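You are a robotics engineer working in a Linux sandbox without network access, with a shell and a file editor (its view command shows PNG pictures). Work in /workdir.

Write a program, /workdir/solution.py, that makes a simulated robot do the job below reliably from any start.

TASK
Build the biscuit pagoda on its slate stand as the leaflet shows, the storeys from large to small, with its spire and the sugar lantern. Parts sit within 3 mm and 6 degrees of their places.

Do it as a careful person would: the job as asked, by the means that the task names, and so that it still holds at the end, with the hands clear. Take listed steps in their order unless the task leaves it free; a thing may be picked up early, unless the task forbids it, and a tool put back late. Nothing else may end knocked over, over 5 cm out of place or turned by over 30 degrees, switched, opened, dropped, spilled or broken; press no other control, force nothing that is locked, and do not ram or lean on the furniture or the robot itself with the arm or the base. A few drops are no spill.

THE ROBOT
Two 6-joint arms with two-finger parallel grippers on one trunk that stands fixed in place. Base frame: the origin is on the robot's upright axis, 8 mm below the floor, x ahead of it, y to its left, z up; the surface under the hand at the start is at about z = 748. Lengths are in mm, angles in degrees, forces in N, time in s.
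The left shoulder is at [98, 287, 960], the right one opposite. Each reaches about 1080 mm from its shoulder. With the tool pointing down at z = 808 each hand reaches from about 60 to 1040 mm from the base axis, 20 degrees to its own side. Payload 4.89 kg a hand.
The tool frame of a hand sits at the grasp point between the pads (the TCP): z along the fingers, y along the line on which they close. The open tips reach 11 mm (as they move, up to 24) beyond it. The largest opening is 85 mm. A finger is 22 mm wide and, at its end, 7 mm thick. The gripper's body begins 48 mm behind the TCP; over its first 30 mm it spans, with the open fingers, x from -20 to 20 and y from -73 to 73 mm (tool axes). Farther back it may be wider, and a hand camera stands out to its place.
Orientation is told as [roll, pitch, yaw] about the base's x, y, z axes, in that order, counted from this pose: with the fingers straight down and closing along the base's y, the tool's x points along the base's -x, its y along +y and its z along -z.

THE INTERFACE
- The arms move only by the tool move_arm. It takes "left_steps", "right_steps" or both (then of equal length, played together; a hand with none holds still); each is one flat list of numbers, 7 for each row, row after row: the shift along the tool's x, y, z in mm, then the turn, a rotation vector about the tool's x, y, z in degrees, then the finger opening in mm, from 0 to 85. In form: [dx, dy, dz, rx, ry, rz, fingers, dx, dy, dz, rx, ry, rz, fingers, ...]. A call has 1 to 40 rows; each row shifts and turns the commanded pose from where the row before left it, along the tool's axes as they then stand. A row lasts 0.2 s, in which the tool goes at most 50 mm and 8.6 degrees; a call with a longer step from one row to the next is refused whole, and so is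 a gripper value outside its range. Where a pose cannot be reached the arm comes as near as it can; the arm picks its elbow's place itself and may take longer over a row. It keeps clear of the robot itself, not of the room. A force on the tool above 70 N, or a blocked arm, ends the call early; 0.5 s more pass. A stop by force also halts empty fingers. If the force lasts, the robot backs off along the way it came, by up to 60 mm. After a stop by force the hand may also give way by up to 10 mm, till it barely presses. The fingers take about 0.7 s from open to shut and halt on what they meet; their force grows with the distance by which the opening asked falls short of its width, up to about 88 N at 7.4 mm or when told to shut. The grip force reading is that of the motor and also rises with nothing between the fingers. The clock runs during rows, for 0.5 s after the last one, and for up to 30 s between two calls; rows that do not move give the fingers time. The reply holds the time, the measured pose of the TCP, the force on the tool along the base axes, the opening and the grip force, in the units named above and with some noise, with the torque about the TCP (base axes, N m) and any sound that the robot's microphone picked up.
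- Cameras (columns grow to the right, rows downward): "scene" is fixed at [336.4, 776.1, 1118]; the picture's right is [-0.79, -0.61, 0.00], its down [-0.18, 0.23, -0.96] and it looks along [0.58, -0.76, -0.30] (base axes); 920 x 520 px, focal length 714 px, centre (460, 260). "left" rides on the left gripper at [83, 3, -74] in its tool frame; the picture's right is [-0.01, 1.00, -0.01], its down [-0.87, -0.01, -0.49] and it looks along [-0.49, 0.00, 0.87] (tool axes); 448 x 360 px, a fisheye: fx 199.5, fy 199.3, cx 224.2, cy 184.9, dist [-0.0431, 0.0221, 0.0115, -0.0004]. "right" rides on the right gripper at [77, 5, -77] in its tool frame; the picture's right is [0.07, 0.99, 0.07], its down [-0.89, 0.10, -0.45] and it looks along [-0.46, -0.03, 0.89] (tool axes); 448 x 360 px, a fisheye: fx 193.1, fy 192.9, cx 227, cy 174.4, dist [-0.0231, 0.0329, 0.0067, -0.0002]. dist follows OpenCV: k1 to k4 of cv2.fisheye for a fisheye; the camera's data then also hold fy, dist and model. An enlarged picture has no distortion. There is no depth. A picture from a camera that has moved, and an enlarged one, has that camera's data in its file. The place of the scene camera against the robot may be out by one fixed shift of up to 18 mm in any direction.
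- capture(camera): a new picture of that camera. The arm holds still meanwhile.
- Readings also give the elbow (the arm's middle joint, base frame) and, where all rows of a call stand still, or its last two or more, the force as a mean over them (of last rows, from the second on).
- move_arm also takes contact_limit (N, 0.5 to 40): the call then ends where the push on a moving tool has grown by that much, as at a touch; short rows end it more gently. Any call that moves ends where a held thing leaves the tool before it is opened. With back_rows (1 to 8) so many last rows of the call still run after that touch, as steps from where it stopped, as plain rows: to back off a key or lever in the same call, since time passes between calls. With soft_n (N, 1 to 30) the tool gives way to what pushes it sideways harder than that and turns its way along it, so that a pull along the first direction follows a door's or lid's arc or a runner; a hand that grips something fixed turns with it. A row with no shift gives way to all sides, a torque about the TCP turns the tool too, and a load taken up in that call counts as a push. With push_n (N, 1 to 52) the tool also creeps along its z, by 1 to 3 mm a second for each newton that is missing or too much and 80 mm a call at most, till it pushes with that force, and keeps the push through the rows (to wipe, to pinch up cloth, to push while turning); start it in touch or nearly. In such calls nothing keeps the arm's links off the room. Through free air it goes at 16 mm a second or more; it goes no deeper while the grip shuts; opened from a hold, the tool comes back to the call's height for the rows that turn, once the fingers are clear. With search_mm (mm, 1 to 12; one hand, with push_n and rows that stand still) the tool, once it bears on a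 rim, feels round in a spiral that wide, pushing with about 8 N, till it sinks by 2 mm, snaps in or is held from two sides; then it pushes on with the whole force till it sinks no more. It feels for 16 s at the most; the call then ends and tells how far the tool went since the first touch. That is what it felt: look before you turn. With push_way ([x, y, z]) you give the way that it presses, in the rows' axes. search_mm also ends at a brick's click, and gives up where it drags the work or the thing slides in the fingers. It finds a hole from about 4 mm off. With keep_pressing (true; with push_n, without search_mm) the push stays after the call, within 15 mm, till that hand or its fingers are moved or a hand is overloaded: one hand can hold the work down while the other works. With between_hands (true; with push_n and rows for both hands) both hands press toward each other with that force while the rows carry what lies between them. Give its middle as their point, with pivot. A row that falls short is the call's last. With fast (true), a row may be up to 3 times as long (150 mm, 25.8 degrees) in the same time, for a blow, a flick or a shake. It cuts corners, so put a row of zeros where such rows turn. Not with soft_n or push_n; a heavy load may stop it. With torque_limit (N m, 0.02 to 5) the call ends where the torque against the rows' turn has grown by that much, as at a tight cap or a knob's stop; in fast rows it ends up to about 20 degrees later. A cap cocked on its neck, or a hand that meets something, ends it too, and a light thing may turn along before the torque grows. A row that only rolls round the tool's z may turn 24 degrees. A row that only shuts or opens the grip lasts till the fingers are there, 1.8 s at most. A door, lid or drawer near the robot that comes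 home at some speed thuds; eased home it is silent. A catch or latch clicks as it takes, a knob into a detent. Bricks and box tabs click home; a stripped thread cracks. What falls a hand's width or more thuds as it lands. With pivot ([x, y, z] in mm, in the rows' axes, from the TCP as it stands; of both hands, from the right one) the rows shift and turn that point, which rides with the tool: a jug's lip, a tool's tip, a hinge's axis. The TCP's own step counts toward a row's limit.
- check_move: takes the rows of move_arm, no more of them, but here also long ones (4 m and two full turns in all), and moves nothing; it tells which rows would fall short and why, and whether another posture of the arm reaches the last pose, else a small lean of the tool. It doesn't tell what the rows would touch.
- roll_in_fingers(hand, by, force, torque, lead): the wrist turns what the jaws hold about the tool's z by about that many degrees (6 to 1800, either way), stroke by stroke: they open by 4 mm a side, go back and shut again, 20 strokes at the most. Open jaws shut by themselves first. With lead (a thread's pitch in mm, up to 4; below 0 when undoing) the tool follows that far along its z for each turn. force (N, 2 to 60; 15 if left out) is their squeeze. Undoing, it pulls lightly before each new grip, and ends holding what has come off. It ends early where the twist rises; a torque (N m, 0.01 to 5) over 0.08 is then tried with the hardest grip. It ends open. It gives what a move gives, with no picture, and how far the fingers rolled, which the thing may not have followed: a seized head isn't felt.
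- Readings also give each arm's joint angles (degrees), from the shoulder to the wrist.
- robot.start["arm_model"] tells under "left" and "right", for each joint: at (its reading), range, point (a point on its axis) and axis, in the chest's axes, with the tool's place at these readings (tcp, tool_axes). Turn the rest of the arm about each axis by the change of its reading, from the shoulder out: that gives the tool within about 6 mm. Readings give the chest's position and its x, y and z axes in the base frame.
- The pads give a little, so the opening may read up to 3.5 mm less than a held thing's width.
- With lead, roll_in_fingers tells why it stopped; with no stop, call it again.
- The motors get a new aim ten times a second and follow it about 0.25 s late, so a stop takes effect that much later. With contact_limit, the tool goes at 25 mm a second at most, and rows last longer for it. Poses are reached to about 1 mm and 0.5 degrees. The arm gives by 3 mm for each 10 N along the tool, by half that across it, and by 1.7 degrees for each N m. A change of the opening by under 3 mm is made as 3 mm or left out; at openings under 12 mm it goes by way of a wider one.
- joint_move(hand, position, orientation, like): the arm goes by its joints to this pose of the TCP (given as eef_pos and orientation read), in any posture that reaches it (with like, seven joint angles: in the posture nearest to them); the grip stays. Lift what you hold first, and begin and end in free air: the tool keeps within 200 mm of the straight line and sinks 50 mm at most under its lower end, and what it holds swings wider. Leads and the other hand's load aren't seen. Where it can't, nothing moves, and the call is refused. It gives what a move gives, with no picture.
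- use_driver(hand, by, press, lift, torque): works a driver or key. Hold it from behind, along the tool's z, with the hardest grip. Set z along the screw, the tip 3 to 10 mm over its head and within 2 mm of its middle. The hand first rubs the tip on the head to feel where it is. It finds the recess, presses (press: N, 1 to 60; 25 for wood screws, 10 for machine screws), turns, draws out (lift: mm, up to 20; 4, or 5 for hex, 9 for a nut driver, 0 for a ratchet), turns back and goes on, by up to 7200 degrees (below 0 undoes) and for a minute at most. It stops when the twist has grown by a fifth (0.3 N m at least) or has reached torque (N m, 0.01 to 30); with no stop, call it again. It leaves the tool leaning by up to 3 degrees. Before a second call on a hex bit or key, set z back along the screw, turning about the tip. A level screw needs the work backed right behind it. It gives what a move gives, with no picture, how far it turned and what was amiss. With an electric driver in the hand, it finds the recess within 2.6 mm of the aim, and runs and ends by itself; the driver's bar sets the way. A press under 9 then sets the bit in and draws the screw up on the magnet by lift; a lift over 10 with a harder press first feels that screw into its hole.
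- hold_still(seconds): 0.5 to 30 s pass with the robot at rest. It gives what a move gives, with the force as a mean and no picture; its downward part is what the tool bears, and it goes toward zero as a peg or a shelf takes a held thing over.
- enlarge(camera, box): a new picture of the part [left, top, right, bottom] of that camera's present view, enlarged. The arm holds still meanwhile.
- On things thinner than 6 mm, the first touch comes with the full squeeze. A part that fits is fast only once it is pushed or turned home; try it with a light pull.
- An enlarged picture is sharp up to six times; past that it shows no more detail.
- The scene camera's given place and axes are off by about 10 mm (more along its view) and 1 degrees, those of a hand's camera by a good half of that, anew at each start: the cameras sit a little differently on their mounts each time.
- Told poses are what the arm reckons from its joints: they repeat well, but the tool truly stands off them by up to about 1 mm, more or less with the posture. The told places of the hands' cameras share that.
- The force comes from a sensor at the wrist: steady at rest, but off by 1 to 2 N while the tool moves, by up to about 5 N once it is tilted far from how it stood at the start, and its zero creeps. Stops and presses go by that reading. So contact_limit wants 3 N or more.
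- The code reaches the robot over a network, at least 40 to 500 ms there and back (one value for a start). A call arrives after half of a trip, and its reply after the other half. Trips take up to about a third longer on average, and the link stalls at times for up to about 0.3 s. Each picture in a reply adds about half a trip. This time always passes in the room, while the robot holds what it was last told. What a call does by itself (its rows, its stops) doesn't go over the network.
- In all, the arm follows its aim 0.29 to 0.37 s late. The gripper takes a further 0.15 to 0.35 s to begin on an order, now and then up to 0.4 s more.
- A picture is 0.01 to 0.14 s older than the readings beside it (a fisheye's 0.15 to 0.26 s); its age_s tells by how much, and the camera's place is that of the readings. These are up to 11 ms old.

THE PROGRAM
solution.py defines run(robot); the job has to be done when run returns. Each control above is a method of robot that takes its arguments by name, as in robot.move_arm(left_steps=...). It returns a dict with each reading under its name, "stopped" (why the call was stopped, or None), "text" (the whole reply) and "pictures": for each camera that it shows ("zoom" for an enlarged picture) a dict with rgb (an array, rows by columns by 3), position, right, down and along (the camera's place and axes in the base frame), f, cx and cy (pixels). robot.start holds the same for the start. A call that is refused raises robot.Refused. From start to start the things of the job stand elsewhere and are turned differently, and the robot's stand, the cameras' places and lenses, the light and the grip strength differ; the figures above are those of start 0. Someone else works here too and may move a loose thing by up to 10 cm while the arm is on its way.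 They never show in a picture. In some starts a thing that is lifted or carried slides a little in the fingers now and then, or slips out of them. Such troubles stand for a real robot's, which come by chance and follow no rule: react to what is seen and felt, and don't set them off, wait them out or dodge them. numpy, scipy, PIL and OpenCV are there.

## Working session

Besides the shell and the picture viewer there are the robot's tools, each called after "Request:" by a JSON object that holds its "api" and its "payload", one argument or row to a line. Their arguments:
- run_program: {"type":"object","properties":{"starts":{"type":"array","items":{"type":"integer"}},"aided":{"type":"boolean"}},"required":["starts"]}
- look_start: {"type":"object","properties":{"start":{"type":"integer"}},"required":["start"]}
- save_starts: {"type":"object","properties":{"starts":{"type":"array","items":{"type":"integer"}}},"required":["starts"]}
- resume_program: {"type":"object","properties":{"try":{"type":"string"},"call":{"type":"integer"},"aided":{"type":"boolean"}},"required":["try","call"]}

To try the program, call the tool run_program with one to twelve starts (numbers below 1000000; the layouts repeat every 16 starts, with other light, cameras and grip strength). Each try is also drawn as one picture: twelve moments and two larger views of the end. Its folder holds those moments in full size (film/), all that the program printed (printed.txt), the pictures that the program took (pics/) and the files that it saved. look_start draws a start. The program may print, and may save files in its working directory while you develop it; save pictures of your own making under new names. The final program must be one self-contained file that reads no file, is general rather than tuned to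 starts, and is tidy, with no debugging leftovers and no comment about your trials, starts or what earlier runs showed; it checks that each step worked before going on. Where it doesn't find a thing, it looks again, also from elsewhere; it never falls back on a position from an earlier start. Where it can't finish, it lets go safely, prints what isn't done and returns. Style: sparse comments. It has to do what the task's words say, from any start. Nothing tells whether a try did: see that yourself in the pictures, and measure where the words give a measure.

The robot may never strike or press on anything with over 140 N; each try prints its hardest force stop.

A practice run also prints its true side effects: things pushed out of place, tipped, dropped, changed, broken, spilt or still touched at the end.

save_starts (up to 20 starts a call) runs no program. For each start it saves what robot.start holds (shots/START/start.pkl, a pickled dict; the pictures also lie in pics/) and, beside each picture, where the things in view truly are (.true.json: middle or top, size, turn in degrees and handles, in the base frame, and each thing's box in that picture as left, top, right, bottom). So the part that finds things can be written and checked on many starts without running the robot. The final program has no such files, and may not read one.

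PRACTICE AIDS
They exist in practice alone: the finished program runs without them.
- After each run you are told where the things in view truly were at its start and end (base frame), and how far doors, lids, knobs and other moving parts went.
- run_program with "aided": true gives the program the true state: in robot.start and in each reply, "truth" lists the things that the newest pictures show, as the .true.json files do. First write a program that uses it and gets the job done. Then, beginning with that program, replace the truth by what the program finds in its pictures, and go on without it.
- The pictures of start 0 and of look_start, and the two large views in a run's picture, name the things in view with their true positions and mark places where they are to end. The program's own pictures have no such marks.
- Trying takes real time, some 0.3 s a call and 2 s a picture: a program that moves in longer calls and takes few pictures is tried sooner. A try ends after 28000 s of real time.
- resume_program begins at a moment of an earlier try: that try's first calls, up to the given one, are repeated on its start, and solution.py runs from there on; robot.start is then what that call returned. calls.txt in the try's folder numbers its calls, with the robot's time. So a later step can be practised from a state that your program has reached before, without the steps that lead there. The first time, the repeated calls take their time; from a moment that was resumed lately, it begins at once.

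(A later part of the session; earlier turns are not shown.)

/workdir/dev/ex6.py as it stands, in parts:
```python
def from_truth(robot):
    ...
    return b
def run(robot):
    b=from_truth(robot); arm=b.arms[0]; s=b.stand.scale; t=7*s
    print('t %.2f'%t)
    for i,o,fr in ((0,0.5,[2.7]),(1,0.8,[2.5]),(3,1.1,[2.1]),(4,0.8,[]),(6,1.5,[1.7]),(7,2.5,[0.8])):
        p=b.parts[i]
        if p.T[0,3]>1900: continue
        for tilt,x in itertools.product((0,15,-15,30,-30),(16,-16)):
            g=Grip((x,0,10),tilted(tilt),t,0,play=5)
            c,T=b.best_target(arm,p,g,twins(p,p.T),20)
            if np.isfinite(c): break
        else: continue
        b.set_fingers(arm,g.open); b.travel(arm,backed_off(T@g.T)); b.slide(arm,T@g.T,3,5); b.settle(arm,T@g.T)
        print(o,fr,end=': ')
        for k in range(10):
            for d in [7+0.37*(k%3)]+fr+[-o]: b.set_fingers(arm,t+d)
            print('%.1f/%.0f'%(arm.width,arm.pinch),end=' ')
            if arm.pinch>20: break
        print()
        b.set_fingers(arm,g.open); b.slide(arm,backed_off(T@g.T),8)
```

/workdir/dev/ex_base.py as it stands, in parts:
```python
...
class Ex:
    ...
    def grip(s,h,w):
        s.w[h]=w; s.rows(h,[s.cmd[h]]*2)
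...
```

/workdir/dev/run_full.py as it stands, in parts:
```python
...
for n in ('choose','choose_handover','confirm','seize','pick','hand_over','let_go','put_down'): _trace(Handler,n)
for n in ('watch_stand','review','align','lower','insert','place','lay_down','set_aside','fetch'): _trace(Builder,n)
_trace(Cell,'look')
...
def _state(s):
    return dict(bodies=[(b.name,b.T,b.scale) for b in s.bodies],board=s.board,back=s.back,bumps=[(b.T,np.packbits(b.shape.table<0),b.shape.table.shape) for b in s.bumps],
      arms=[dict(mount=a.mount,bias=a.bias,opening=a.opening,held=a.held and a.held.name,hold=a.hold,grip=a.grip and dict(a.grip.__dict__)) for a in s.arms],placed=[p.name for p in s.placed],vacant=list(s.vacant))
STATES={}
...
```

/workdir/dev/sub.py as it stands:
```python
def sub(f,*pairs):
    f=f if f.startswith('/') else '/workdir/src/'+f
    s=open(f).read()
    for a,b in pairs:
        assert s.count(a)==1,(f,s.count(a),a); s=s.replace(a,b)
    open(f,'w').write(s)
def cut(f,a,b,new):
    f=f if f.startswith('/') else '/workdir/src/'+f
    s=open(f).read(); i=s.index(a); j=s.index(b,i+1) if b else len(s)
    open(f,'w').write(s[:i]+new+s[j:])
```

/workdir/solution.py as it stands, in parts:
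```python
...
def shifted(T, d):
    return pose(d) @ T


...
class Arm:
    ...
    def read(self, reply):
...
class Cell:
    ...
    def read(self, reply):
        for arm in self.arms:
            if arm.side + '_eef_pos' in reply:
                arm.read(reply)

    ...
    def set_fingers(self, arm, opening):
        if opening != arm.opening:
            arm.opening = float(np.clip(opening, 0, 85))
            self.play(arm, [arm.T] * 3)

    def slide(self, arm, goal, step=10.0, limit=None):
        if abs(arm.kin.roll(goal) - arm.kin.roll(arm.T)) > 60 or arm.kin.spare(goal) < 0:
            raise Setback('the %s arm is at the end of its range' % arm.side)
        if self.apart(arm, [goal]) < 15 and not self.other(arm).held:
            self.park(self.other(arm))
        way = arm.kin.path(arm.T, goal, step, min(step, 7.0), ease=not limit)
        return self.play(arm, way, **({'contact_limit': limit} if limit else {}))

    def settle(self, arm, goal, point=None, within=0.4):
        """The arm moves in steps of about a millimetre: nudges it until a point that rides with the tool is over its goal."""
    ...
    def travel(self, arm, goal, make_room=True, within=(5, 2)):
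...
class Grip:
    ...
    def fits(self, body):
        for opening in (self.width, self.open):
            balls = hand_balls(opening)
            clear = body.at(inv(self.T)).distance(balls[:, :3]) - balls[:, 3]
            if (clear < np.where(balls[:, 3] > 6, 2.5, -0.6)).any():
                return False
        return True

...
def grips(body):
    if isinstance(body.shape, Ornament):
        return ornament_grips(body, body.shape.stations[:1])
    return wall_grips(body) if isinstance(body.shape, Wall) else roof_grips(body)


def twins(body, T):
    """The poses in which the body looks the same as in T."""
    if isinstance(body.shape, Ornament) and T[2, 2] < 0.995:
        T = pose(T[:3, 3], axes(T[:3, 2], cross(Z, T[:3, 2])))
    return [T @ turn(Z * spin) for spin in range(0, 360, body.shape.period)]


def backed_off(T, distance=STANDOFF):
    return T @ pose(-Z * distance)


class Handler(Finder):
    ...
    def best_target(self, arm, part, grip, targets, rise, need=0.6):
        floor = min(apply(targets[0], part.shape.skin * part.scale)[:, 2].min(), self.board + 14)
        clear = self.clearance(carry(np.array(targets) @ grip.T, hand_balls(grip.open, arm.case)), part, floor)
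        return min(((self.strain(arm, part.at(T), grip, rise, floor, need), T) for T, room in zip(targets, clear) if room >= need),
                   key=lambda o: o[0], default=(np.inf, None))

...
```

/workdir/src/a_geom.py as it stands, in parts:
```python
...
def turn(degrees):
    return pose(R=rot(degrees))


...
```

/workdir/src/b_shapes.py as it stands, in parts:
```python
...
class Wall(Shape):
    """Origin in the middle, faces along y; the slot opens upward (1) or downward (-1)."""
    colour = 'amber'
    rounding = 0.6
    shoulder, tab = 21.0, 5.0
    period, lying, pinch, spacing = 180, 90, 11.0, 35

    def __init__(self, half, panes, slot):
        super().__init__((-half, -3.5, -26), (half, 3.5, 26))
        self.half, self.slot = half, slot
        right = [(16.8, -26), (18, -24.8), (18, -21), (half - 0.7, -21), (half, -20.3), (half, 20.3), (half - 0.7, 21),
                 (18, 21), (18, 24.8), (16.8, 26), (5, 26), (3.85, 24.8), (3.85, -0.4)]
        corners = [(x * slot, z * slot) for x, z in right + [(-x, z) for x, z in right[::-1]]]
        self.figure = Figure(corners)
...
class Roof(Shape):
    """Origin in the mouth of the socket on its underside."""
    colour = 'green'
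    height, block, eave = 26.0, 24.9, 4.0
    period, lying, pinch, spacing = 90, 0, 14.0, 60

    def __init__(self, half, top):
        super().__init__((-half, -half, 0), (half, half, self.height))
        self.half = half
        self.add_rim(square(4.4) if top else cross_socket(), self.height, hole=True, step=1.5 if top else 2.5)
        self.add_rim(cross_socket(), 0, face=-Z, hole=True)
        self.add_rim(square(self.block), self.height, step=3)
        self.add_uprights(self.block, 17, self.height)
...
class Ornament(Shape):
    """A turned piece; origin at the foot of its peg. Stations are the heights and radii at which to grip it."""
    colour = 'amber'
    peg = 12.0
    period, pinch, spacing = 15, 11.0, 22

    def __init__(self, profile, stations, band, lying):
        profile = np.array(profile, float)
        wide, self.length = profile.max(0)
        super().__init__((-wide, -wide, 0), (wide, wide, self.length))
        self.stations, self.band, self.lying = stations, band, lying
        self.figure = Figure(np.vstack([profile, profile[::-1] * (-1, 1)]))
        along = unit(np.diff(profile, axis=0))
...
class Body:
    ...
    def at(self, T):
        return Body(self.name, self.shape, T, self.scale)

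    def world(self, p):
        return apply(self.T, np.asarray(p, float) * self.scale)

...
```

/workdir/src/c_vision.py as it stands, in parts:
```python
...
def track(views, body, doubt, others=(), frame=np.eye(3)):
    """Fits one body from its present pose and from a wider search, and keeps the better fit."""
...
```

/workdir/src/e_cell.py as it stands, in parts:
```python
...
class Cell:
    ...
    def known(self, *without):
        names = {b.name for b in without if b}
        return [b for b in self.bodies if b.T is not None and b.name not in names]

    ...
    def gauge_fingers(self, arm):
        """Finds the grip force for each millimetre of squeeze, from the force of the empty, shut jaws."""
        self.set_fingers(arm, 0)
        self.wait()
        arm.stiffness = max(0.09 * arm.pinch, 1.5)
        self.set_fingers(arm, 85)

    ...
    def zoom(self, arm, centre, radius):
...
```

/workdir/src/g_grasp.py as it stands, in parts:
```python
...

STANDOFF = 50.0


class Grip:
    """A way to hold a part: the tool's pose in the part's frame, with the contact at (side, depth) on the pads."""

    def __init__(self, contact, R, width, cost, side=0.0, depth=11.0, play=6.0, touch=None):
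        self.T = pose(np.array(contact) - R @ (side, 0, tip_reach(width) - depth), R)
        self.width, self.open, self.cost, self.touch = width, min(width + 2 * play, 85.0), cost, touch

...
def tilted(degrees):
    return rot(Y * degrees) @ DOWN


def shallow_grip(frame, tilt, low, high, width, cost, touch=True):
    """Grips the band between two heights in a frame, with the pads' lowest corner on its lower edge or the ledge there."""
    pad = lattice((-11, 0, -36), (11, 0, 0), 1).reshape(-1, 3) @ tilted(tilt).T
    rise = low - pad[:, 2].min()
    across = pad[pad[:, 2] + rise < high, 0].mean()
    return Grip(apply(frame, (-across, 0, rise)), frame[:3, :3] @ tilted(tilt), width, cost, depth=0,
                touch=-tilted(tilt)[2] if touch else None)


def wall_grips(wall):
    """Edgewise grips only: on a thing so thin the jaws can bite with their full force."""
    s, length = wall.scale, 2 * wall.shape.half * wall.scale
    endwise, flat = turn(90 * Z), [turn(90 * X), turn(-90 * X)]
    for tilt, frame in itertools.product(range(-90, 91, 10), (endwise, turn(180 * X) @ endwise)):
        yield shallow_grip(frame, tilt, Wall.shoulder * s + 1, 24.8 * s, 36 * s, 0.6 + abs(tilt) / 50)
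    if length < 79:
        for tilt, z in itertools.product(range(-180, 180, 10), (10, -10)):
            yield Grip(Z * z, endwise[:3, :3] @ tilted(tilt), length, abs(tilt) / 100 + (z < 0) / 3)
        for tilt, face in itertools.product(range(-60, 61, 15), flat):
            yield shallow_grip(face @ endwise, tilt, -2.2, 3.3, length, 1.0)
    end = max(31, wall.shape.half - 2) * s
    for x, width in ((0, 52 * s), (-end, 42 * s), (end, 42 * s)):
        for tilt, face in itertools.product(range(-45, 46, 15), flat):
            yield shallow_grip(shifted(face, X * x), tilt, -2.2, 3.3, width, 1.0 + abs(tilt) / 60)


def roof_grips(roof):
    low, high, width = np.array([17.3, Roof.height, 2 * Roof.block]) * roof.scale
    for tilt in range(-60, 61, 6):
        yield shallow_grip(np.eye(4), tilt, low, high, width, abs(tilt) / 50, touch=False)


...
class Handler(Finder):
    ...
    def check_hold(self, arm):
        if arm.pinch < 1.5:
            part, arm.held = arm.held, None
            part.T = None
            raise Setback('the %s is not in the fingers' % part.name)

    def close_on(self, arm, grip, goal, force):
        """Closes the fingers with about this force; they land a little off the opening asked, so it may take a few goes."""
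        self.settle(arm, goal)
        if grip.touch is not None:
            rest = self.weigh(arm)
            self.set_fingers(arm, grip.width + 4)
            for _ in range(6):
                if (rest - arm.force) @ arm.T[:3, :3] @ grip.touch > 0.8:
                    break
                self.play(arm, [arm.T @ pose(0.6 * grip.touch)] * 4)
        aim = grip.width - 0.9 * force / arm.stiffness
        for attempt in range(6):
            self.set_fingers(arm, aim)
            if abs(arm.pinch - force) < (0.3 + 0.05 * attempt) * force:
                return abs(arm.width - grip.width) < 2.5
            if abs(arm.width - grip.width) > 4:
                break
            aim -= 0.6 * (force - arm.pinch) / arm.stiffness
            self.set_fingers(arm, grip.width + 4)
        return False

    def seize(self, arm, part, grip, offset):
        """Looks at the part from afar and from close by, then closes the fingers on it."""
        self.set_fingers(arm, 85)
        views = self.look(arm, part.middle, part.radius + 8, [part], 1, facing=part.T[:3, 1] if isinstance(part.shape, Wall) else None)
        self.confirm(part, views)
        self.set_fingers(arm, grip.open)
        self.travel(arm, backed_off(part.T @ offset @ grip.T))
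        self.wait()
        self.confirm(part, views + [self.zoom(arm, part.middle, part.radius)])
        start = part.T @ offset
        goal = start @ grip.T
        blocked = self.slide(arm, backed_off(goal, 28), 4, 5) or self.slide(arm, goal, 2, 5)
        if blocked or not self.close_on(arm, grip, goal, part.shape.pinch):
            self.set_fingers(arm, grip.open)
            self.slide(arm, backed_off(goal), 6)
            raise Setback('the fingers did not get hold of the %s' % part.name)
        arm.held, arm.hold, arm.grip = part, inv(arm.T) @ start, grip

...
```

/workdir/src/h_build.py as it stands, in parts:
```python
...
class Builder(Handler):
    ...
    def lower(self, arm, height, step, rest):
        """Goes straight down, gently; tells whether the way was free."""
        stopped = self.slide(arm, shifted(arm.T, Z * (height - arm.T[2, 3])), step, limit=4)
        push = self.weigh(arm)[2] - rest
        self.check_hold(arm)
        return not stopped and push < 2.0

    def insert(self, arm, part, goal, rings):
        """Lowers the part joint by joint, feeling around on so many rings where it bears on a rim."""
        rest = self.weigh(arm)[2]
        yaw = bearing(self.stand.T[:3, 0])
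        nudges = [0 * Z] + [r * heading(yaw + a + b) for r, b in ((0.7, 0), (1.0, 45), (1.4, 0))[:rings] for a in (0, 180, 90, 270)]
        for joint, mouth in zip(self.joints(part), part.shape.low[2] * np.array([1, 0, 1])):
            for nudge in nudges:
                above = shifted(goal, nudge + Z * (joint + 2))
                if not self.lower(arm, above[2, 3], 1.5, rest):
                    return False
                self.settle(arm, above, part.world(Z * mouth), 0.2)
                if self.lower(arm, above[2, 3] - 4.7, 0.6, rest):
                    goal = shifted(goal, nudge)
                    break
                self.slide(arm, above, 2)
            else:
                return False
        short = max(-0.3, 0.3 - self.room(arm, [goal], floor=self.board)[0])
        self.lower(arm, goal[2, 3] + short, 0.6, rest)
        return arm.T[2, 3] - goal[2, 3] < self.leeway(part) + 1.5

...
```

Request:
{"api": "run_program", "payload": {
  "starts": [3,4,5,9],
  "aided": true
}}

```text
start 3: the program ran to its end; ended at 258 s after 132 calls; force stops 0; side effects: pagoda walla broken; picture: runs/021_start3/film.png
truly, at the start (base frame, mm): slate pagoda stand middle [812.0, 184.0, 760.0], turned -80.0 degrees; large wall biscuit middle [870.0, 567.0, 782.0], turned -61.0 degrees; large chocolate roof middle [925.0, -3.0, 761.0], turned -96.0 degrees; large wall biscuit middle [773.0, 370.0, 782.0], turned -61.0 degrees; middle wall biscuit middle [852.0, 414.0, 782.0], turned -61.0 degrees; small wall biscuit middle [931.0, 459.0, 782.0], turned -61.0 degrees; middle chocolate roof middle [924.0, -145.0, 761.0], turned 179.0 degrees; small wall biscuit middle [791.0, 523.0, 782.0], turned -61.0 degrees; small chocolate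 roof middle [774.0, 3.0, 761.0], turned 102.0 degrees; middle wall biscuit middle [712.0, 478.0, 782.0], turned -61.0 degrees; gilded chocolate spire middle [824.0, -201.0, 786.0], turned -76.0 degrees; sugar lantern middle [748.0, -198.0, 784.0], turned -40.0 degrees; ornament holder middle [772.0, -143.0, 757.0], turned 38.0 degrees; biscuit holder middle [822.0, 469.0, 755.0], turned 119.0 degrees; white prep board middle [835.0, 193.0, 743.0], turned -88.0 degrees
truly, at the end (base frame, mm): slate pagoda stand middle [812.0, 184.0, 760.0], turned -80.0 degrees; large wall biscuit middle [870.0, 567.0, 782.0], turned -61.0 degrees; large chocolate roof middle [925.0, -3.0, 761.0], turned -96.0 degrees; large wall biscuit middle [773.0, 370.0, 782.0], turned -61.0 degrees; middle wall biscuit middle [852.0, 414.0, 782.0], turned -61.0 degrees; small wall biscuit middle [931.0, 459.0, 782.0], turned -61.0 degrees; middle chocolate roof middle [924.0, -145.0, 761.0], turned 179.0 degrees; small wall biscuit middle [791.0, 523.0, 782.0], turned -61.0 degrees; small chocolate roof middle [774.0, 3.0, 761.0], turned 102.0 degrees; middle wall biscuit middle [712.0, 478.0, 782.0], turned -61.0 degrees; gilded chocolate spire middle [824.0, -201.0, 786.0], turned -76.0 degrees; sugar lantern middle [748.0, -198.0, 784.0], turned -40.0 degrees; biscuit holder middle [822.0, 469.0, 755.0], turned 119.0 degrees; white prep board middle [835.0, 193.0, 743.0], turned -88.0 degrees; ornament holder middle [772.0, -143.0, 757.0], turned 38.0 degrees; leaflet middle [1140.0, 277.0, 870.0], turned -92.0 degrees
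t 6.68
0.5 [2.7]: 6.8/3 6.5/3 6.8/3 6.8/0 6.5/4 6.8/3 6.8/3 6.8/4 6.8/3 6.8/3 
0.8 [2.5]: 6.8/2 6.8/2 6.8/2 6.8/2 6.5/6 6.8/4 6.8/4 6.5/4 6.8/0 6.5/5 
1.1 [2.1]: 4.3/45 
0.8 []: 6.8/3 6.5/7 6.8/0 6.5/5 6.8/0 6.5/4 6.5/8 6.8/0 6.5/6 6.8/0 
1.5 [1.7]: 3.6/47 
2.5 [0.8]: 6.5/14 6.5/11 4.0/47

start 4: the program ran to its end; ended at 246 s after 134 calls; force stops 0; side effects: none; picture: runs/021_start4/film.png
truly, at the start (base frame, mm): slate pagoda stand middle [871.0, 90.0, 758.0], turned 99.0 degrees; large wall biscuit middle [942.0, 385.0, 780.0], turned -100.0 degrees; large chocolate roof middle [932.0, -120.0, 759.0], turned 14.0 degrees; large wall biscuit middle [737.0, 293.0, 780.0], turned -100.0 degrees; middle wall biscuit middle [829.0, 276.0, 780.0], turned -100.0 degrees; small wall biscuit middle [920.0, 260.0, 780.0], turned -100.0 degrees; middle chocolate roof middle [905.0, -288.0, 759.0], turned 71.0 degrees; small wall biscuit middle [851.0, 401.0, 780.0], turned -100.0 degrees; small chocolate roof middle [762.0, -113.0, 759.0], turned -18.0 degrees; middle wall biscuit middle [760.0, 417.0, 780.0], turned -100.0 degrees; gilded chocolate spire middle [811.0, -396.0, 773.0], turned -64.0 degrees; sugar lantern middle [695.0, -305.0, 779.0], turned -131.0 degrees; ornament holder middle [774.0, -274.0, 754.0], turned -90.0 degrees; biscuit holder middle [840.0, 339.0, 753.0], turned 80.0 degrees
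truly, at the end (base frame, mm): slate pagoda stand middle [871.0, 90.0, 758.0], turned 99.0 degrees; large wall biscuit middle [942.0, 385.0, 780.0], turned -100.0 degrees; large chocolate roof middle [932.0, -120.0, 759.0], turned 14.0 degrees; large wall biscuit middle [737.0, 293.0, 780.0], turned -100.0 degrees; middle wall biscuit middle [829.0, 276.0, 780.0], turned -100.0 degrees; small wall biscuit middle [920.0, 260.0, 780.0], turned -100.0 degrees; middle chocolate roof middle [905.0, -288.0, 759.0], turned 71.0 degrees; small wall biscuit middle [851.0, 401.0, 780.0], turned -100.0 degrees; small chocolate roof middle [762.0, -113.0, 759.0], turned -18.0 degrees; middle wall biscuit middle [760.0, 418.0, 780.0], turned -100.0 degrees; gilded chocolate spire middle [811.0, -396.0, 773.0], turned -64.0 degrees; sugar lantern middle [695.0, -305.0, 779.0], turned -131.0 degrees; biscuit holder middle [840.0, 339.0, 753.0], turned 80.0 degrees; ornament holder middle [774.0, -274.0, 754.0], turned -90.0 degrees; white prep board middle [849.0, 65.0, 740.0], turned -90.0 degrees; short divider strip middle [852.0, 287.0, 492.0], turned 0.0 degrees
t 6.82
0.5 [2.7]: 6.8/4 6.8/0 6.8/2 6.8/0 7.2/0 6.8/1 7.2/0 6.8/2 6.8/4 6.8/1 
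0.8 [2.5]: 6.8/5 6.8/6 6.8/0 6.8/5 6.8/1 6.8/4 6.8/6 6.8/1 6.8/5 6.8/1 
1.1 [2.1]: 6.8/3 6.8/7 6.8/36 
0.8 []: 6.8/3 6.8/5 6.8/5 6.8/5 6.8/6 6.8/5 6.8/6 6.8/6 6.8/6 6.8/6 
1.5 [1.7]: 6.8/36 
2.5 [0.8]: 6.8/37

start 5: the program ran to its end; ended at 253 s after 126 calls; force stops 0; side effects: none; picture: runs/021_start5/film.png
truly, at the start (base frame, mm): slate pagoda stand middle [785.0, 113.0, 753.0], turned 157.0 degrees; large wall biscuit middle [959.0, 384.0, 775.0], turned -102.0 degrees; large chocolate roof middle [948.0, -108.0, 754.0], turned 177.0 degrees; large wall biscuit middle [755.0, 300.0, 775.0], turned -102.0 degrees; middle wall biscuit middle [844.0, 281.0, 775.0], turned -102.0 degrees; small wall biscuit middle [933.0, 262.0, 775.0], turned -102.0 degrees; middle chocolate roof middle [936.0, -297.0, 754.0], turned 150.0 degrees; small wall biscuit middle [870.0, 403.0, 775.0], turned -102.0 degrees; small chocolate roof middle [770.0, -132.0, 754.0], turned -93.0 degrees; middle wall biscuit middle [781.0, 422.0, 775.0], turned -102.0 degrees; gilded chocolate spire middle [846.0, -219.0, 780.0], turned 28.0 degrees; sugar lantern middle [894.0, -355.0, 774.0], turned 106.0 degrees; biscuit holder middle [857.0, 342.0, 748.0], turned 78.0 degrees; ornament holder middle [789.0, -274.0, 750.0], turned -88.0 degrees; white prep board middle [853.0, 82.0, 736.0], turned -88.0 degrees
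truly, at the end (base frame, mm): slate pagoda stand middle [785.0, 113.0, 753.0], turned 157.0 degrees; large wall biscuit middle [959.0, 384.0, 775.0], turned -102.0 degrees; large chocolate roof middle [948.0, -108.0, 754.0], turned 177.0 degrees; large wall biscuit middle [755.0, 300.0, 775.0], turned -102.0 degrees; middle wall biscuit middle [844.0, 281.0, 775.0], turned -102.0 degrees; small wall biscuit middle [933.0, 262.0, 775.0], turned -102.0 degrees; middle chocolate roof middle [936.0, -297.0, 754.0], turned 150.0 degrees; small wall biscuit middle [870.0, 403.0, 775.0], turned -102.0 degrees; small chocolate roof middle [770.0, -132.0, 754.0], turned -93.0 degrees; middle wall biscuit middle [781.0, 422.0, 775.0], turned -102.0 degrees; gilded chocolate spire middle [846.0, -219.0, 780.0], turned 28.0 degrees; sugar lantern middle [894.0, -355.0, 774.0], turned 106.0 degrees; biscuit holder middle [857.0, 342.0, 748.0], turned 78.0 degrees; white prep board middle [853.0, 82.0, 736.0], turned -88.0 degrees; ornament holder middle [789.0, -274.0, 750.0], turned -88.0 degrees; leaflet middle [1172.0, 152.0, 863.0], turned -92.0 degrees
t 6.70
0.5 [2.7]: 6.8/4 6.8/1 6.8/0 6.8/2 6.8/2 6.8/0 7.2/0 6.8/1 6.8/0 7.2/0 
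0.8 [2.5]: 6.8/0 6.8/4 6.8/1 6.8/4 6.8/1 6.8/0 6.8/3 6.8/1 6.8/4 6.8/2 
1.1 [2.1]: 6.5/25 
0.8 []: 6.8/2 6.8/4 6.8/4 6.8/4 6.8/4 6.8/4 6.8/4 6.8/4 6.8/4 6.8/4 
1.5 [1.7]: 6.8/4 6.5/25 
2.5 [0.8]: 6.5/26

start 9: the program ran to its end; ended at 288 s after 146 calls; force stops 0; side effects: none; picture: runs/021_start9/film.png
truly, at the start (base frame, mm): slate pagoda stand middle [838.0, 58.0, 768.0], turned -92.0 degrees; large wall biscuit middle [938.0, 404.0, 790.0], turned -98.0 degrees; large chocolate roof middle [952.0, -116.0, 769.0], turned -117.0 degrees; large wall biscuit middle [747.0, 309.0, 790.0], turned -98.0 degrees; middle wall biscuit middle [834.0, 297.0, 790.0], turned -98.0 degrees; small wall biscuit middle [921.0, 284.0, 790.0], turned -98.0 degrees; middle chocolate roof middle [949.0, -279.0, 769.0], turned 79.0 degrees; small wall biscuit middle [851.0, 416.0, 790.0], turned -98.0 degrees; small chocolate roof middle [765.0, -153.0, 769.0], turned -96.0 degrees; middle wall biscuit middle [763.0, 428.0, 790.0], turned -98.0 degrees; gilded chocolate spire middle [821.0, -202.0, 794.0], turned 88.0 degrees; sugar lantern middle [783.0, -346.0, 792.0], turned 99.0 degrees; ornament holder middle [757.0, -297.0, 765.0], turned -91.0 degrees; biscuit holder middle [842.0, 356.0, 764.0], turned 82.0 degrees; white prep board middle [860.0, 69.0, 751.0], turned -89.0 degrees
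truly, at the end (base frame, mm): slate pagoda stand middle [838.0, 58.0, 768.0], turned -92.0 degrees; large wall biscuit middle [938.0, 404.0, 790.0], turned -98.0 degrees; large chocolate roof middle [952.0, -116.0, 769.0], turned -117.0 degrees; large wall biscuit middle [747.0, 309.0, 790.0], turned -98.0 degrees; middle wall biscuit middle [834.0, 297.0, 790.0], turned -98.0 degrees; small wall biscuit middle [921.0, 284.0, 790.0], turned -98.0 degrees; middle chocolate roof middle [949.0, -279.0, 769.0], turned 79.0 degrees; small wall biscuit middle [851.0, 416.0, 790.0], turned -98.0 degrees; small chocolate roof middle [765.0, -153.0, 769.0], turned -96.0 degrees; middle wall biscuit middle [763.0, 429.0, 790.0], turned -98.0 degrees; gilded chocolate spire middle [821.0, -202.0, 794.0], turned 88.0 degrees; sugar lantern middle [783.0, -346.0, 792.0], turned 99.0 degrees; biscuit holder middle [842.0, 356.0, 764.0], turned 82.0 degrees; ornament holder middle [757.0, -297.0, 765.0], turned -91.0 degrees; white prep board middle [860.0, 69.0, 751.0], turned -89.0 degrees
t 6.50
0.5 [2.7]: 6.4/1 6.4/6 6.8/0 6.4/9 6.8/0 6.4/2 6.4/0 6.8/0 6.4/0 6.4/6 
0.8 [2.5]: 6.4/8 6.4/9 6.4/8 6.4/4 6.4/6 6.4/3 6.4/6 6.4/4 6.4/2 6.4/10 
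1.1 [2.1]: 6.4/4 6.4/6 6.4/2 6.4/13 6.4/12 5.2/69 
0.8 []: 6.4/3 6.4/10 6.4/2 6.4/9 6.4/2 6.4/10 6.4/2 6.4/9 6.4/1 6.4/10 
1.5 [1.7]: 6.4/10 6.4/15 4.4/72 
2.5 [0.8]: 5.6/75
```

```bash
cd /workdir
python - <<'E'
s=open('dev/ex5.py').read()
s=s[:s.index('def run(robot)')]+'''def run(robot):
    b=from_truth(robot); arm=b.arms[1]; s=b.stand.scale
    for i,seq in ((2,[6,-1.5]*4+[6,-2.2]*4+[6,-3]*3+[6,-4]*2+[6,-5,6,-1.5]),(8,[4,0.4,-2.7,-5.8,-9,4,0.4,-2.7]),(10,[6,-1.5]*2+[6,-2.2]*2+[6,-3]*2+[6,-4,6,-5,6,-1.5]),(9,[6,-0.5,6,-1,6,-1.5,6,-2.2,6,-3,6,-1.5])):
        p=b.parts[i]
        for g in sorted(grips(p),key=lambda g:g.cost):
            if not g.fits(p): continue
            c,T=b.best_target(arm,p,g,twins(p,p.T),20)
            if np.isfinite(c): break
        else: continue
        T=shifted(T,-0.8*Z)
        b.set_fingers(arm,g.open); b.travel(arm,backed_off(T@g.T)); b.slide(arm,T@g.T,3,5); b.settle(arm,T@g.T)
        print(p.name,end=': ')
        for d in seq:
            b.set_fingers(arm,g.width+d)
            if d<3: print('%s>%.1f/%.0f'%(d,arm.width-g.width,arm.pinch),end=' ')
        print()
        b.set_fingers(arm,g.open); b.slide(arm,backed_off(T@g.T),8)
'''
open('dev/ex6.py','w').write(s)
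E
cat src/*.py dev/ex6.py > solution.py
```

```text
(no output)
```

Request:
{"api": "run_program", "payload": {
  "starts": [3],
  "aided": true
}}

```text
start 3: the program ran to its end; ended at 174 s after 92 calls; force stops 0; side effects: none; picture: runs/022_start3/film.png
truly, at the start (base frame, mm): slate pagoda stand middle [812.0, 184.0, 760.0], turned -80.0 degrees; large wall biscuit middle [870.0, 567.0, 782.0], turned -61.0 degrees; large chocolate roof middle [925.0, -3.0, 761.0], turned -96.0 degrees; large wall biscuit middle [773.0, 370.0, 782.0], turned -61.0 degrees; middle wall biscuit middle [852.0, 414.0, 782.0], turned -61.0 degrees; small wall biscuit middle [931.0, 459.0, 782.0], turned -61.0 degrees; middle chocolate roof middle [924.0, -145.0, 761.0], turned 179.0 degrees; small wall biscuit middle [791.0, 523.0, 782.0], turned -61.0 degrees; small chocolate roof middle [774.0, 3.0, 761.0], turned 102.0 degrees; middle wall biscuit middle [712.0, 478.0, 782.0], turned -61.0 degrees; gilded chocolate spire middle [824.0, -201.0, 786.0], turned -76.0 degrees; sugar lantern middle [748.0, -198.0, 784.0], turned -40.0 degrees; ornament holder middle [772.0, -143.0, 757.0], turned 38.0 degrees; biscuit holder middle [822.0, 469.0, 755.0], turned 119.0 degrees; white prep board middle [835.0, 193.0, 743.0], turned -88.0 degrees
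truly, at the end (base frame, mm): slate pagoda stand middle [812.0, 184.0, 760.0], turned -80.0 degrees; large wall biscuit middle [870.0, 567.0, 782.0], turned -61.0 degrees; large chocolate roof middle [924.0, -3.0, 761.0], turned -96.0 degrees; large wall biscuit middle [773.0, 370.0, 782.0], turned -61.0 degrees; middle wall biscuit middle [852.0, 414.0, 782.0], turned -61.0 degrees; small wall biscuit middle [931.0, 459.0, 782.0], turned -61.0 degrees; middle chocolate roof middle [924.0, -145.0, 761.0], turned 179.0 degrees; small wall biscuit middle [791.0, 523.0, 782.0], turned -61.0 degrees; small chocolate roof middle [774.0, 3.0, 761.0], turned 102.0 degrees; middle wall biscuit middle [712.0, 478.0, 782.0], turned -61.0 degrees; gilded chocolate spire middle [824.0, -200.0, 786.0], turned -76.0 degrees; sugar lantern middle [748.0, -198.0, 784.0], turned -40.0 degrees; ornament holder middle [772.0, -143.0, 757.0], turned 38.0 degrees; yuzu petit macaron middle [757.0, -115.0, 488.0], turned -88.0 degrees; biscuit holder middle [822.0, 469.0, 755.0], turned 119.0 degrees; matcha mini canele middle [754.0, -51.0, 495.0], turned -88.0 degrees
large roof: -1.5>-0.0/6 -1.5>-0.0/8 -1.5>-0.3/11 -1.5>-0.0/6 -2.2>-0.3/10 -2.2>-0.3/11 -2.2>-0.3/10 -2.2>-0.3/11 -3>-0.3/16 -3>-0.3/15 -3>-0.3/15 -4>-0.3/21 -4>-0.3/21 -5>-0.7/32 -1.5>-0.3/8 
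small roof: 0.4>0.7/0 -2.7>-0.3/16 -5.8>-0.7/32 -9>-2.1/47 0.4>0.4/0 -2.7>-1.4/7 
spire: -1.5>-0.7/1 -1.5>-0.7/4 -2.2>-0.7/5 -2.2>-0.7/5 -3>-0.7/10 -3>-0.7/11 -4>-0.7/16 -5>-1.1/21 -1.5>-0.7/4 
sugar lantern: -0.5>-0.5/0 -1>-0.5/0 -1.5>-0.5/3 -2.2>-0.5/17 -3>-0.5/16 -1.5>-0.5/3
```

```bash
cd /workdir; python - <<'E'
exec(open('dev/sub.py').read())
sub('g_grasp.py',
("STANDOFF = 50.0\n","STANDOFF = 50.0\nTHINNEST = 5.9  # asked to close further, the jaws bite with their full force\n"),
(", play=6.0, touch=None):",", play=6.0):"),
("self.width, self.open, self.cost, self.touch = width, min(width + 2 * play, 85.0), cost, touch","self.width, self.open, self.cost = width, min(width + 2 * play, 85.0), cost"),
("width, cost, touch=True):","width, cost, play=6.0):"),
(" on its lower edge or the ledge there."," on its lower edge."),
("depth=0,\n                touch=-tilted(tilt)[2] if touch else None)","depth=0, play=play)"),
("abs(tilt) / 50, touch=False)","abs(tilt) / 50)"),
("if arm.pinch < 1.5:","if arm.pinch < 0.7:"),
("""        if blocked or not self.close_on(arm, grip, goal, part.shape.pinch):""","""        if not blocked:
            self.settle(arm, goal)
        if blocked or not self.close_on(arm, grip, part.shape.pinch):"""))
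cut('g_grasp.py','def wall_grips','def roof_grips','''def wall_grips(wall):
    s, length = wall.scale, 2 * wall.shape.half * wall.scale
    for tilt, x, z in itertools.product(range(-180, 180, 15), (0, -18, 18, -24, 24, -30, 30), (10, -10)):
        if abs(x) < length / 2 - 6:
            yield Grip((x, 0, z), tilted(tilt), 7 * s, 0.7 + abs(tilt) / 100 + abs(x) / 30 + (z < 0) / 3, play=4.0)
    endwise, flat = turn(90 * Z), [turn(90 * X), turn(-90 * X)]
    if length < 79:
        for tilt, z in itertools.product(range(-180, 180, 10), (10, -10)):
            yield Grip(Z * z, endwise[:3, :3] @ tilted(tilt), length, abs(tilt) / 100 + (z < 0) / 3)
        for tilt, face in itertools.product(range(-60, 61, 15), flat):
            yield shallow_grip(face @ endwise, tilt, -2.2, 3.3, length, 1.0)
    end = max(31, wall.shape.half - 2) * s
    for x, width in ((0, 52 * s), (-end, 42 * s), (end, 42 * s)):
        for tilt, face in itertools.product(range(-45, 46, 15), flat):
            yield shallow_grip(shifted(face, X * x), tilt, -2.2, 3.3, width, 1.0 + abs(tilt) / 60)


''')
cut('g_grasp.py','    def close_on','    def seize','''    def close_on(self, arm, grip, force):
        """Closes the fingers with a little over this force; they land off the opening asked, so it may take a few goes."""
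        aim = grip.width - 0.3 - 1.2 * force / arm.stiffness
        force = min(force, 0.8 * arm.stiffness * (grip.width + 0.3 - THINNEST))
        for attempt in range(8):
            self.set_fingers(arm, max(aim, THINNEST))
            if not -3.5 < arm.width - grip.width < 2.5:
                break
            if arm.pinch > force * (1 - 0.06 * attempt):
                return True
            aim -= 0.6 * (force - arm.pinch) / arm.stiffness
            self.set_fingers(arm, min(grip.open, grip.width + 8) - 0.37 * (attempt % 3))
        return False

''')
sub('b_shapes.py',("180, 90, 11.0, 35","180, 90, 5.0, 35"),("90, 0, 14.0, 60","90, 0, 11.0, 60"),("15, 11.0, 22","15, 8.0, 22"))
sub('e_cell.py',("max(0.09 * arm.pinch, 1.5)","max(0.15 * arm.pinch, 2.0)"))
sub('h_build.py',("""                if self.lower(arm, above[2, 3] - 4.7, 0.6, rest):
                    goal""","""                free = self.lower(arm, above[2, 3] - 4.7, 0.6, rest)
                if self.pushed_back(part, Z * mouth) > 1.3:
                    return False
                if free:
                    goal"""),
("""    def insert(self""",'''    def pushed_back(self, part, point):
        """How far a point of the held part is seen above where the fingers should have it; a light grip gives unfelt."""
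        seen = part.at(part.T)
        track([self.zoom(arm, part.middle, part.radius) for arm in self.arms], seen, (0.7, 0.7, 1.5, 3, 3, 1), self.known())
        return seen.world(point)[2] - part.world(point)[2]

    def insert(self'''))
sub('/workdir/dev/run_full.py',("'lower',","'lower','pushed_back',"),("opening=a.opening,","opening=a.opening,stiffness=a.stiffness,"))
E
cat src/c_vision.py
```

```text
# ---------------------------------------------------------------- pictures and model fitting

def camera_pose(picture):
    u, _, v = np.linalg.svd(np.column_stack([picture['right'], picture['down'], picture['along']]))
    return pose(picture['position'], u @ v)


def lens_project(lens, q):
    if lens.get('model') == 'fisheye':
        r = np.maximum(np.hypot(q[..., 0], q[..., 1]), 1e-6)
        t = np.minimum(np.arctan2(r, q[..., 2]), 1.7)
        k, t2 = lens['dist'], t * t
        gain = t * (1 + t2 * (k[0] + t2 * (k[1] + t2 * (k[2] + t2 * k[3])))) / r
    else:
        gain = 1 / np.maximum(q[..., 2], 1e-3)
    return np.stack([lens['cx'] - 0.5 + lens['f'] * gain * q[..., 0],
                     lens['cy'] - 0.5 + lens.get('fy', lens['f']) * gain * q[..., 1]], -1)


def behind_balls(balls, points, eye):
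    centre, radius = balls[:, :3] - eye, balls[:, 3] + 1.2
    far = np.linalg.norm(centre, axis=1)
    keep = far > radius + 4
    ray = points - eye
    length = np.linalg.norm(ray, axis=1)[:, None]
    along = (ray / length) @ centre[keep].T
    t = np.clip(along, 0, length)
    return (far[keep] ** 2 - 2 * t * along + t * t < radius[keep] ** 2).any(1)


def in_sight(points, eye, balls, bodies):
    seen = ~behind_balls(balls, points, eye)
    for body in bodies:
        if seen.any():
            seen[seen] = ~body.hides(points[seen], eye)
    return seen


def sample(image, uv):
    flat = uv.reshape(-1, 2).astype(np.float32)
    padded = np.zeros((max(1, -(-len(flat) // 1024)) * 1024, 2), np.float32)
    padded[:len(flat)] = np.clip(flat, -9999, 9999)
    out = cv2.remap(image, padded.reshape(-1, 1024, 2), None, cv2.INTER_LINEAR, borderMode=cv2.BORDER_REPLICATE)
    return out.reshape(len(padded), -1)[:len(flat)].reshape(uv.shape[:-1] + image.shape[2:])


def ramp(x, a, b):
    return np.clip((x - a) / (b - a), 0, 1)


class View:
    """A picture with its camera's pose and the robot's bulk at that moment."""
    BINS = 8

    def __init__(self, picture, T, balls):
        self.lens = {k: v for k, v in picture.items() if k != 'rgb'}
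        self.rgb = np.asarray(picture['rgb'], np.uint8)
        self.T, self.balls = T, balls
        self.shift = np.zeros(3)
        self.cache = {}

    @property
    def eye(self):
        return self.T[:3, 3] + self.shift

    def project(self, points):
        return lens_project(self.lens, (points - self.eye) @ self.T[:3, :3])

    def inside(self, uv, margin=3):
        h, w = self.rgb.shape[:2]
        ok = (uv[..., 0] > margin) & (uv[..., 0] < w - 1 - margin) & (uv[..., 1] > margin) & (uv[..., 1] < h - 1 - margin)
        if self.lens.get('model') == 'fisheye':
            ok &= np.hypot(uv[..., 0] - self.lens['cx'], uv[..., 1] - self.lens['cy']) < 1.08 * self.lens['f']
        return ok

    def sees(self, points, bodies):
        seen = self.inside(self.project(points))
        if seen.any():
            seen[seen] = in_sight(points[seen], self.eye, self.balls, bodies)
        return seen

    def pixels_per_mm(self, point):
        side = axes(point - self.eye, self.T[:3, 1])[:, :2].T
        return float(np.linalg.norm(self.project(point + side) - self.project(point), axis=1).mean())

    def blot(self, mask, points):
        if ((points - self.eye) @ self.T[:3, 2]).min() > 10:
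            outline = cv2.convexHull(np.clip(self.project(points), -9999, 9999).astype(np.float32))
            cv2.fillConvexPoly(mask, np.rint(outline).astype(np.int32), 0.0)

    def uncovered(self, bodies):
        """Mask of the pixels that show neither the robot nor one of these bodies."""
        mask = self.layer('open').copy()
        for body in bodies:
            self.blot(mask, body.world(body.shape.skin + 3 * body.shape.normals))
        return mask

    def layer(self, name):
        if name not in self.cache:
            self.cache[name] = getattr(self, 'make_' + name)()
        return self.cache[name]

    def make_open(self):
        mask = np.ones(self.rgb.shape[:2], np.float32)
        star = unit(lattice((-1, -1, -1), (1, 1, 1), 1).reshape(-1, 3))
        for ball in self.balls:
            self.blot(mask, ball[:3] + ball[3] * star)
        return mask

    def make_smooth(self):
        return cv2.GaussianBlur(self.rgb.astype(np.float32), (0, 0), 0.8)

    def make_slope(self):
        return [cv2.Sobel(self.layer('smooth'), -1, dx, 1 - dx, scale=0.125) for dx in (1, 0)]

    def make_floor(self):
        gx, gy = self.layer('slope')
        return max(1.0, 2.2 * float(np.percentile(np.sqrt((gx * gx + gy * gy).sum(2))[self.rgb.max(2) > 8], 30)))

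    def make_chroma(self):
        """Redness, yellowness and brightness, each relative to the picture's pale surfaces."""
        r, g, b = cv2.split(np.log(self.layer('smooth') + 10))
        layers = r - g, g - b, r
        pale = (np.abs(r - b) < 0.33) & (np.abs(r - g) < 0.2) & (np.abs(g - b) < 0.22) & (self.rgb.max(2) < 253)
        if pale.mean() < 0.02:
            return r - g, g - b, r - 5
        pale &= g >= np.percentile(g[pale], 60)
        return [x - np.median(x[pale]) for x in layers]

    def make_amber(self):
        red, yellow, _ = self.layer('chroma')
        return ramp(red, 0.02, 0.08) * ramp(yellow, 0.08, 0.2)

    def make_tan(self):
        return self.layer('amber') * ramp(self.layer('chroma')[2], -1.0, -0.7)

    def make_gold(self):
        red, yellow, _ = self.layer('chroma')
        return self.layer('tan') * ramp(yellow - 1.6 * red, -0.02, 0.12)

    def make_pale(self):
        red, yellow, bright = self.layer('chroma')
        return ramp(red + yellow, 0.22, 0.14) * ramp(bright, -0.9, -0.7)

    def make_green(self):
        red, yellow, _ = self.layer('chroma')
        return ramp(-red, -0.015, 0.03) * ramp(yellow - red, 0.08, 0.2)

    def make_chamfer(self):
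        """Distance to the nearest edge of each direction."""
        gx, gy = self.layer('slope')
        best = (gx * gx + gy * gy).argmax(2)[..., None]
        gx, gy = (np.take_along_axis(g, best, 2)[..., 0] for g in (gx, gy))
        floor = 40 * self.layer('floor')
        edge = cv2.Canny((gx * 40).astype(np.int16), (gy * 40).astype(np.int16), floor, 2 * floor, L2gradient=True) > 0
        way = np.arctan2(gy, gx) / np.pi * self.BINS
        return np.stack([cv2.distanceTransform((~(edge & (np.abs(wrap(way - k, self.BINS)) < 1))).astype(np.uint8),
                                               cv2.DIST_L2, 3) for k in range(self.BINS)])


class Trace:
    """The edges of one body that one view should show, and the picture's edges near them."""

    def __init__(self, view, body, others):
        self.view, self.body = view, body
        local, along, kind = body.shape.features(body.local(view.eye))
        seen = view.sees(body.world(local), [body] + [b for b in others if b.name != body.name])
        self.local, self.kind = local[seen], kind[seen]
        self.points = body.world(self.local)
        self.uv = view.project(self.points)
        self.tangent = unit(view.project(self.points + 0.1 * along[seen] @ body.T[:3, :3].T) - self.uv)
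        self.normal = self.tangent[:, ::-1] * (1, -1)
        self.zoom = view.pixels_per_mm(body.middle)

    def __len__(self):
        return len(self.uv)

    def match(self, reach):
        view = self.view
        span = min(max(2.0, reach * self.zoom), 30.0)
        line = int(np.clip(round(2.6 * self.zoom), 3, 24))
        count = int(2 * span) + line + 1
        s = np.arange(-count, count + 1) / 2
        uv = (self.uv[:, None, None] + s[None, :, None, None] * self.normal[:, None, None]
              + np.array([-1.3, 0, 1.3])[None, None, :, None] * self.tangent[:, None, None])
        gx, gy = (sample(g, uv).mean(2) for g in view.layer('slope'))
        across, along = (np.linalg.norm(gx * d[:, None, :1] + gy * d[:, None, 1:], axis=2)
                         for d in (self.normal, self.tangent))
        strength = across / view.layer('floor')
        usable = across > 2 * along
        icing = self.kind == ICING
        if icing.any():
            red = ndimage.gaussian_filter1d(sample(view.layer('chroma')[0], uv[icing]).mean(2), line / 4, axis=1)
            strength[icing] = (red - (np.roll(red, line, 1) + np.roll(red, -line, 1)) / 2) / 0.05
            usable[icing] = red - np.maximum(np.roll(red, line, 1), np.roll(red, -line, 1)) > 0.02
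        a, b, c = strength[:, :-2], strength[:, 1:-1], strength[:, 2:]
        peak = (b >= a) & (b > c) & (b > 1) & usable[:, 1:-1] & (np.abs(s[1:-1]) <= span)
        place = s[1:-1] + 0.25 * (a - c) / np.minimum(a - 2 * b + c, -1e-6)
        order = np.argsort(-b * peak, axis=1)[:, :3]
        self.strength = np.take_along_axis(b * peak, order, 1)
        self.offsets = np.where(self.strength > 0, np.take_along_axis(place, order, 1), 999.0) / self.zoom
        self.slope = np.stack([((view.project(self.points + 0.1 * e) - self.uv) * self.normal).sum(1)
                               for e in (X, Y, Z)], 1) * 10 / self.zoom
        return self

    def hits(self):
        return np.abs(self.offsets).min(1) < max(0.4, 0.8 / self.zoom)

    def closeness(self, turns, shifts, blur):
        """How near the edges come to the picture's, for many turns about the body's middle and shifts of it."""
        pick = np.random.default_rng(0).permutation(len(self))[:130]
        way = np.rint(np.arctan2(self.normal[pick, 1], self.normal[pick, 0]) / np.pi * View.BINS).astype(int) % View.BINS
        field, middle = self.view.layer('chamfer'), self.body.middle
        uv = self.view.project((self.points[pick] - middle) @ np.swapaxes(turns, -1, -2) + (middle + shifts)[:, None])
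        u, v = (np.clip(uv[..., i] + 0.5, 0, field.shape[2 - i] - 1).astype(int) for i in (0, 1))
        miss = np.maximum((field[way, v, u] - 0.5) / self.zoom - 0.55 * (self.kind[pick] == ICING), 0)
        return (1 / (1 + (miss / blur) ** 2)).sum(1) / (len(pick) + 15)


def traces(views, body, others):
    return [t for t in (Trace(view, body, others) for view in views) if len(t)]


def coloured_pixels(view, body, others, count):
    shape = body.shape
    pick = np.random.default_rng(0).permutation(np.flatnonzero(shape.coloured(shape.skin)))[:count]
    points, normals = body.world(shape.skin[pick]), shape.normals[pick] @ body.T[:3, :3].T
    points = points[(unit(view.eye - points) * normals).sum(1) > 0.35]
    return view.project(points[view.sees(points, [body] + [b for b in others if b.name != body.name])])


def nudged(body, step):
    idle = body.T[:3, 2] * isinstance(body.shape, Ornament)
    return pose(body.middle + step[:3], rot(step[3:] - idle * (idle @ step[3:]))) @ shifted(body.T, -body.middle)


def refine(views, loose, others=(), reaches=(2.0, 1.2, 0.7), jitter=0.3):
    """Fits bodies to the pictures' edges. loose gives each body's doubt as (mm, degrees)."""
    bodies = list(loose)
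    prior = [b.at(b.T) for b in bodies]
    scene = bodies + [b for b in others if b.name not in {x.name for x in bodies}]
    size = 6 * len(bodies) + 3 * len(views)
    stiff = 1 / np.concatenate([np.repeat(loose[b], 3) for b in bodies] + [np.full(3 * len(views), jitter)]) ** 2
    for view in views:
        view.shift = np.zeros(3)
    for reach in reaches:
        slopes, offsets, strengths, noise = [], [], [], []
        for (k, view), (i, body) in itertools.product(enumerate(views), enumerate(bodies)):
            trace = Trace(view, body, scene)
            if len(trace):
                g = trace.match(reach).slope
                J = np.zeros((len(g), size))
                J[:, 6 * i:6 * i + 6] = np.c_[g, np.radians(np.cross(trace.points - body.middle, g))]
                J[:, 6 * len(bodies) + 3 * k:][:, :3] = -g
                slopes.append(J)
                offsets.append(trace.offsets)
                strengths.append(trace.strength)
                noise.append(np.full(len(g), np.hypot(0.12, 0.3 / trace.zoom)))
        if not slopes:
            return
        J, offsets, strengths, noise = (np.concatenate(x) for x in (slopes, offsets, strengths, noise))
        moved = np.concatenate([np.r_[b.middle - p.middle, rotvec(b.T @ inv(p.T))] for b, p in zip(bodies, prior)]
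                               + [v.shift for v in views])
        trust = np.sqrt(strengths / np.maximum(strengths[:, :1], 3))
        step, rows = np.zeros(size), np.arange(len(J))
        for width in np.geomspace(reach / 2, reach / 8, 7):
            miss = offsets - (J @ step)[:, None]
            weight = trust / (1 + (miss / np.maximum(width, 1.5 * noise)[:, None]) ** 2) ** 2
            pick = weight.argmax(1)
            w = weight[rows, pick] / (2.5 * noise) ** 2
            step = np.linalg.solve(J.T @ (J * w[:, None]) + np.diag(stiff), J.T @ (w * offsets[rows, pick]) - stiff * moved)
        for i, body in enumerate(bodies):
            body.T = nudged(body, step[6 * i:6 * i + 6])
        for view, d in zip(views, step[6 * len(bodies):].reshape(-1, 3)):
            view.shift = view.shift + d


def agreement(views, body, others=()):
    """Share of the body's edges that the pictures bear out, lowered where its colour is missing."""
    hits = np.concatenate([[]] + [t.match(1.0).hits() for t in traces(views, body, others)])
    if len(hits) < 12:
        return 0.0
    if not body.shape.colour:
        return float(hits.mean())
    tint = [sample(view.layer(body.shape.colour), coloured_pixels(view, body, others, 250)) for view in views]
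    return float(hits.mean() * ramp(np.concatenate([[0.7]] + tint).mean(), 0.05, 0.6))


def snap(views, body, doubt, others=(), frame=np.eye(3), tries=700):
    """Random search for the nearby pose whose edges fit best. doubt: six spreads along and about the frame's axes."""
    rng = np.random.default_rng(0)
    seen = traces(views, body, others)
    if not seen:
        return
    doubt = np.array(doubt, float)
    steps = np.vstack([np.zeros(6), rng.normal(size=(2 * tries, 6)) * doubt])
    spread = max(doubt[:3].max(), np.radians(doubt[3:].max()) * body.radius * 0.6, 1.0)
    for blur in np.geomspace(0.6 * spread, 0.4, 6):
        turns = Rotation.from_rotvec(steps[:, 3:] @ frame.T, degrees=True).as_matrix()
        best = steps[np.argsort(-sum(t.closeness(turns, steps[:, :3] @ frame.T, blur) for t in seen))[:20]]
        steps = np.vstack([best, best[rng.integers(20, size=tries)] + rng.normal(size=(tries, 6)) * doubt * 0.6 * blur / spread])
    body.T = nudged(body, np.r_[frame @ best[0, :3], frame @ best[0, 3:]])


def sweep(views, body, turns, places, others):
    """The body in each of these orientations at the place that suits it best; the best fit comes first."""
    shape, centre = body.shape, places.mean(0)
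    anchor = shape.skin[shape.coloured(shape.skin)].mean(0) if shape.colour else shape.middle
    moves = [view.project(places) - view.project(centre) for view in views]
    found = []
    for R in turns:
        trial = body.at(pose(centre - R @ anchor * body.scale, R))
        tint, keep = np.ones(len(places)), np.arange(len(places))
        if shape.colour:
            tint = np.hstack([sample(view.layer(shape.colour), coloured_pixels(view, trial, others, 70) + move[:, None])
                              for view, move in zip(views, moves)])
            tint = tint.sum(1) / (tint.shape[1] + 1)
            keep = np.argsort(-tint)[:400]
        score = tint[keep] * sum(t.closeness(np.eye(3), places[keep] - centre, 1.5) for t in traces(views, trial, others))
        found.append((score.max(), body.at(shifted(trial.T, places[keep[score.argmax()]] - centre))))
    return [trial for _, trial in sorted(found, key=lambda f: -f[0])]


def track(views, body, doubt, others=(), frame=np.eye(3)):
    """Fits one body from its present pose and from a wider search, and keeps the better fit."""
    results = []
    for search in (False, True):
        trial = body.at(body.T)
        if search:
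            snap(views, trial, doubt, others, frame)
        refine(views, {trial: (max(doubt[:3]), max(doubt[3:]))}, others)
        results.append((agreement(views, trial, others) - 0.01 * search, trial.T))
        for view in views:
            view.shift = np.zeros(3)
    quality, body.T = max(results, key=lambda r: r[0])
    return quality
```

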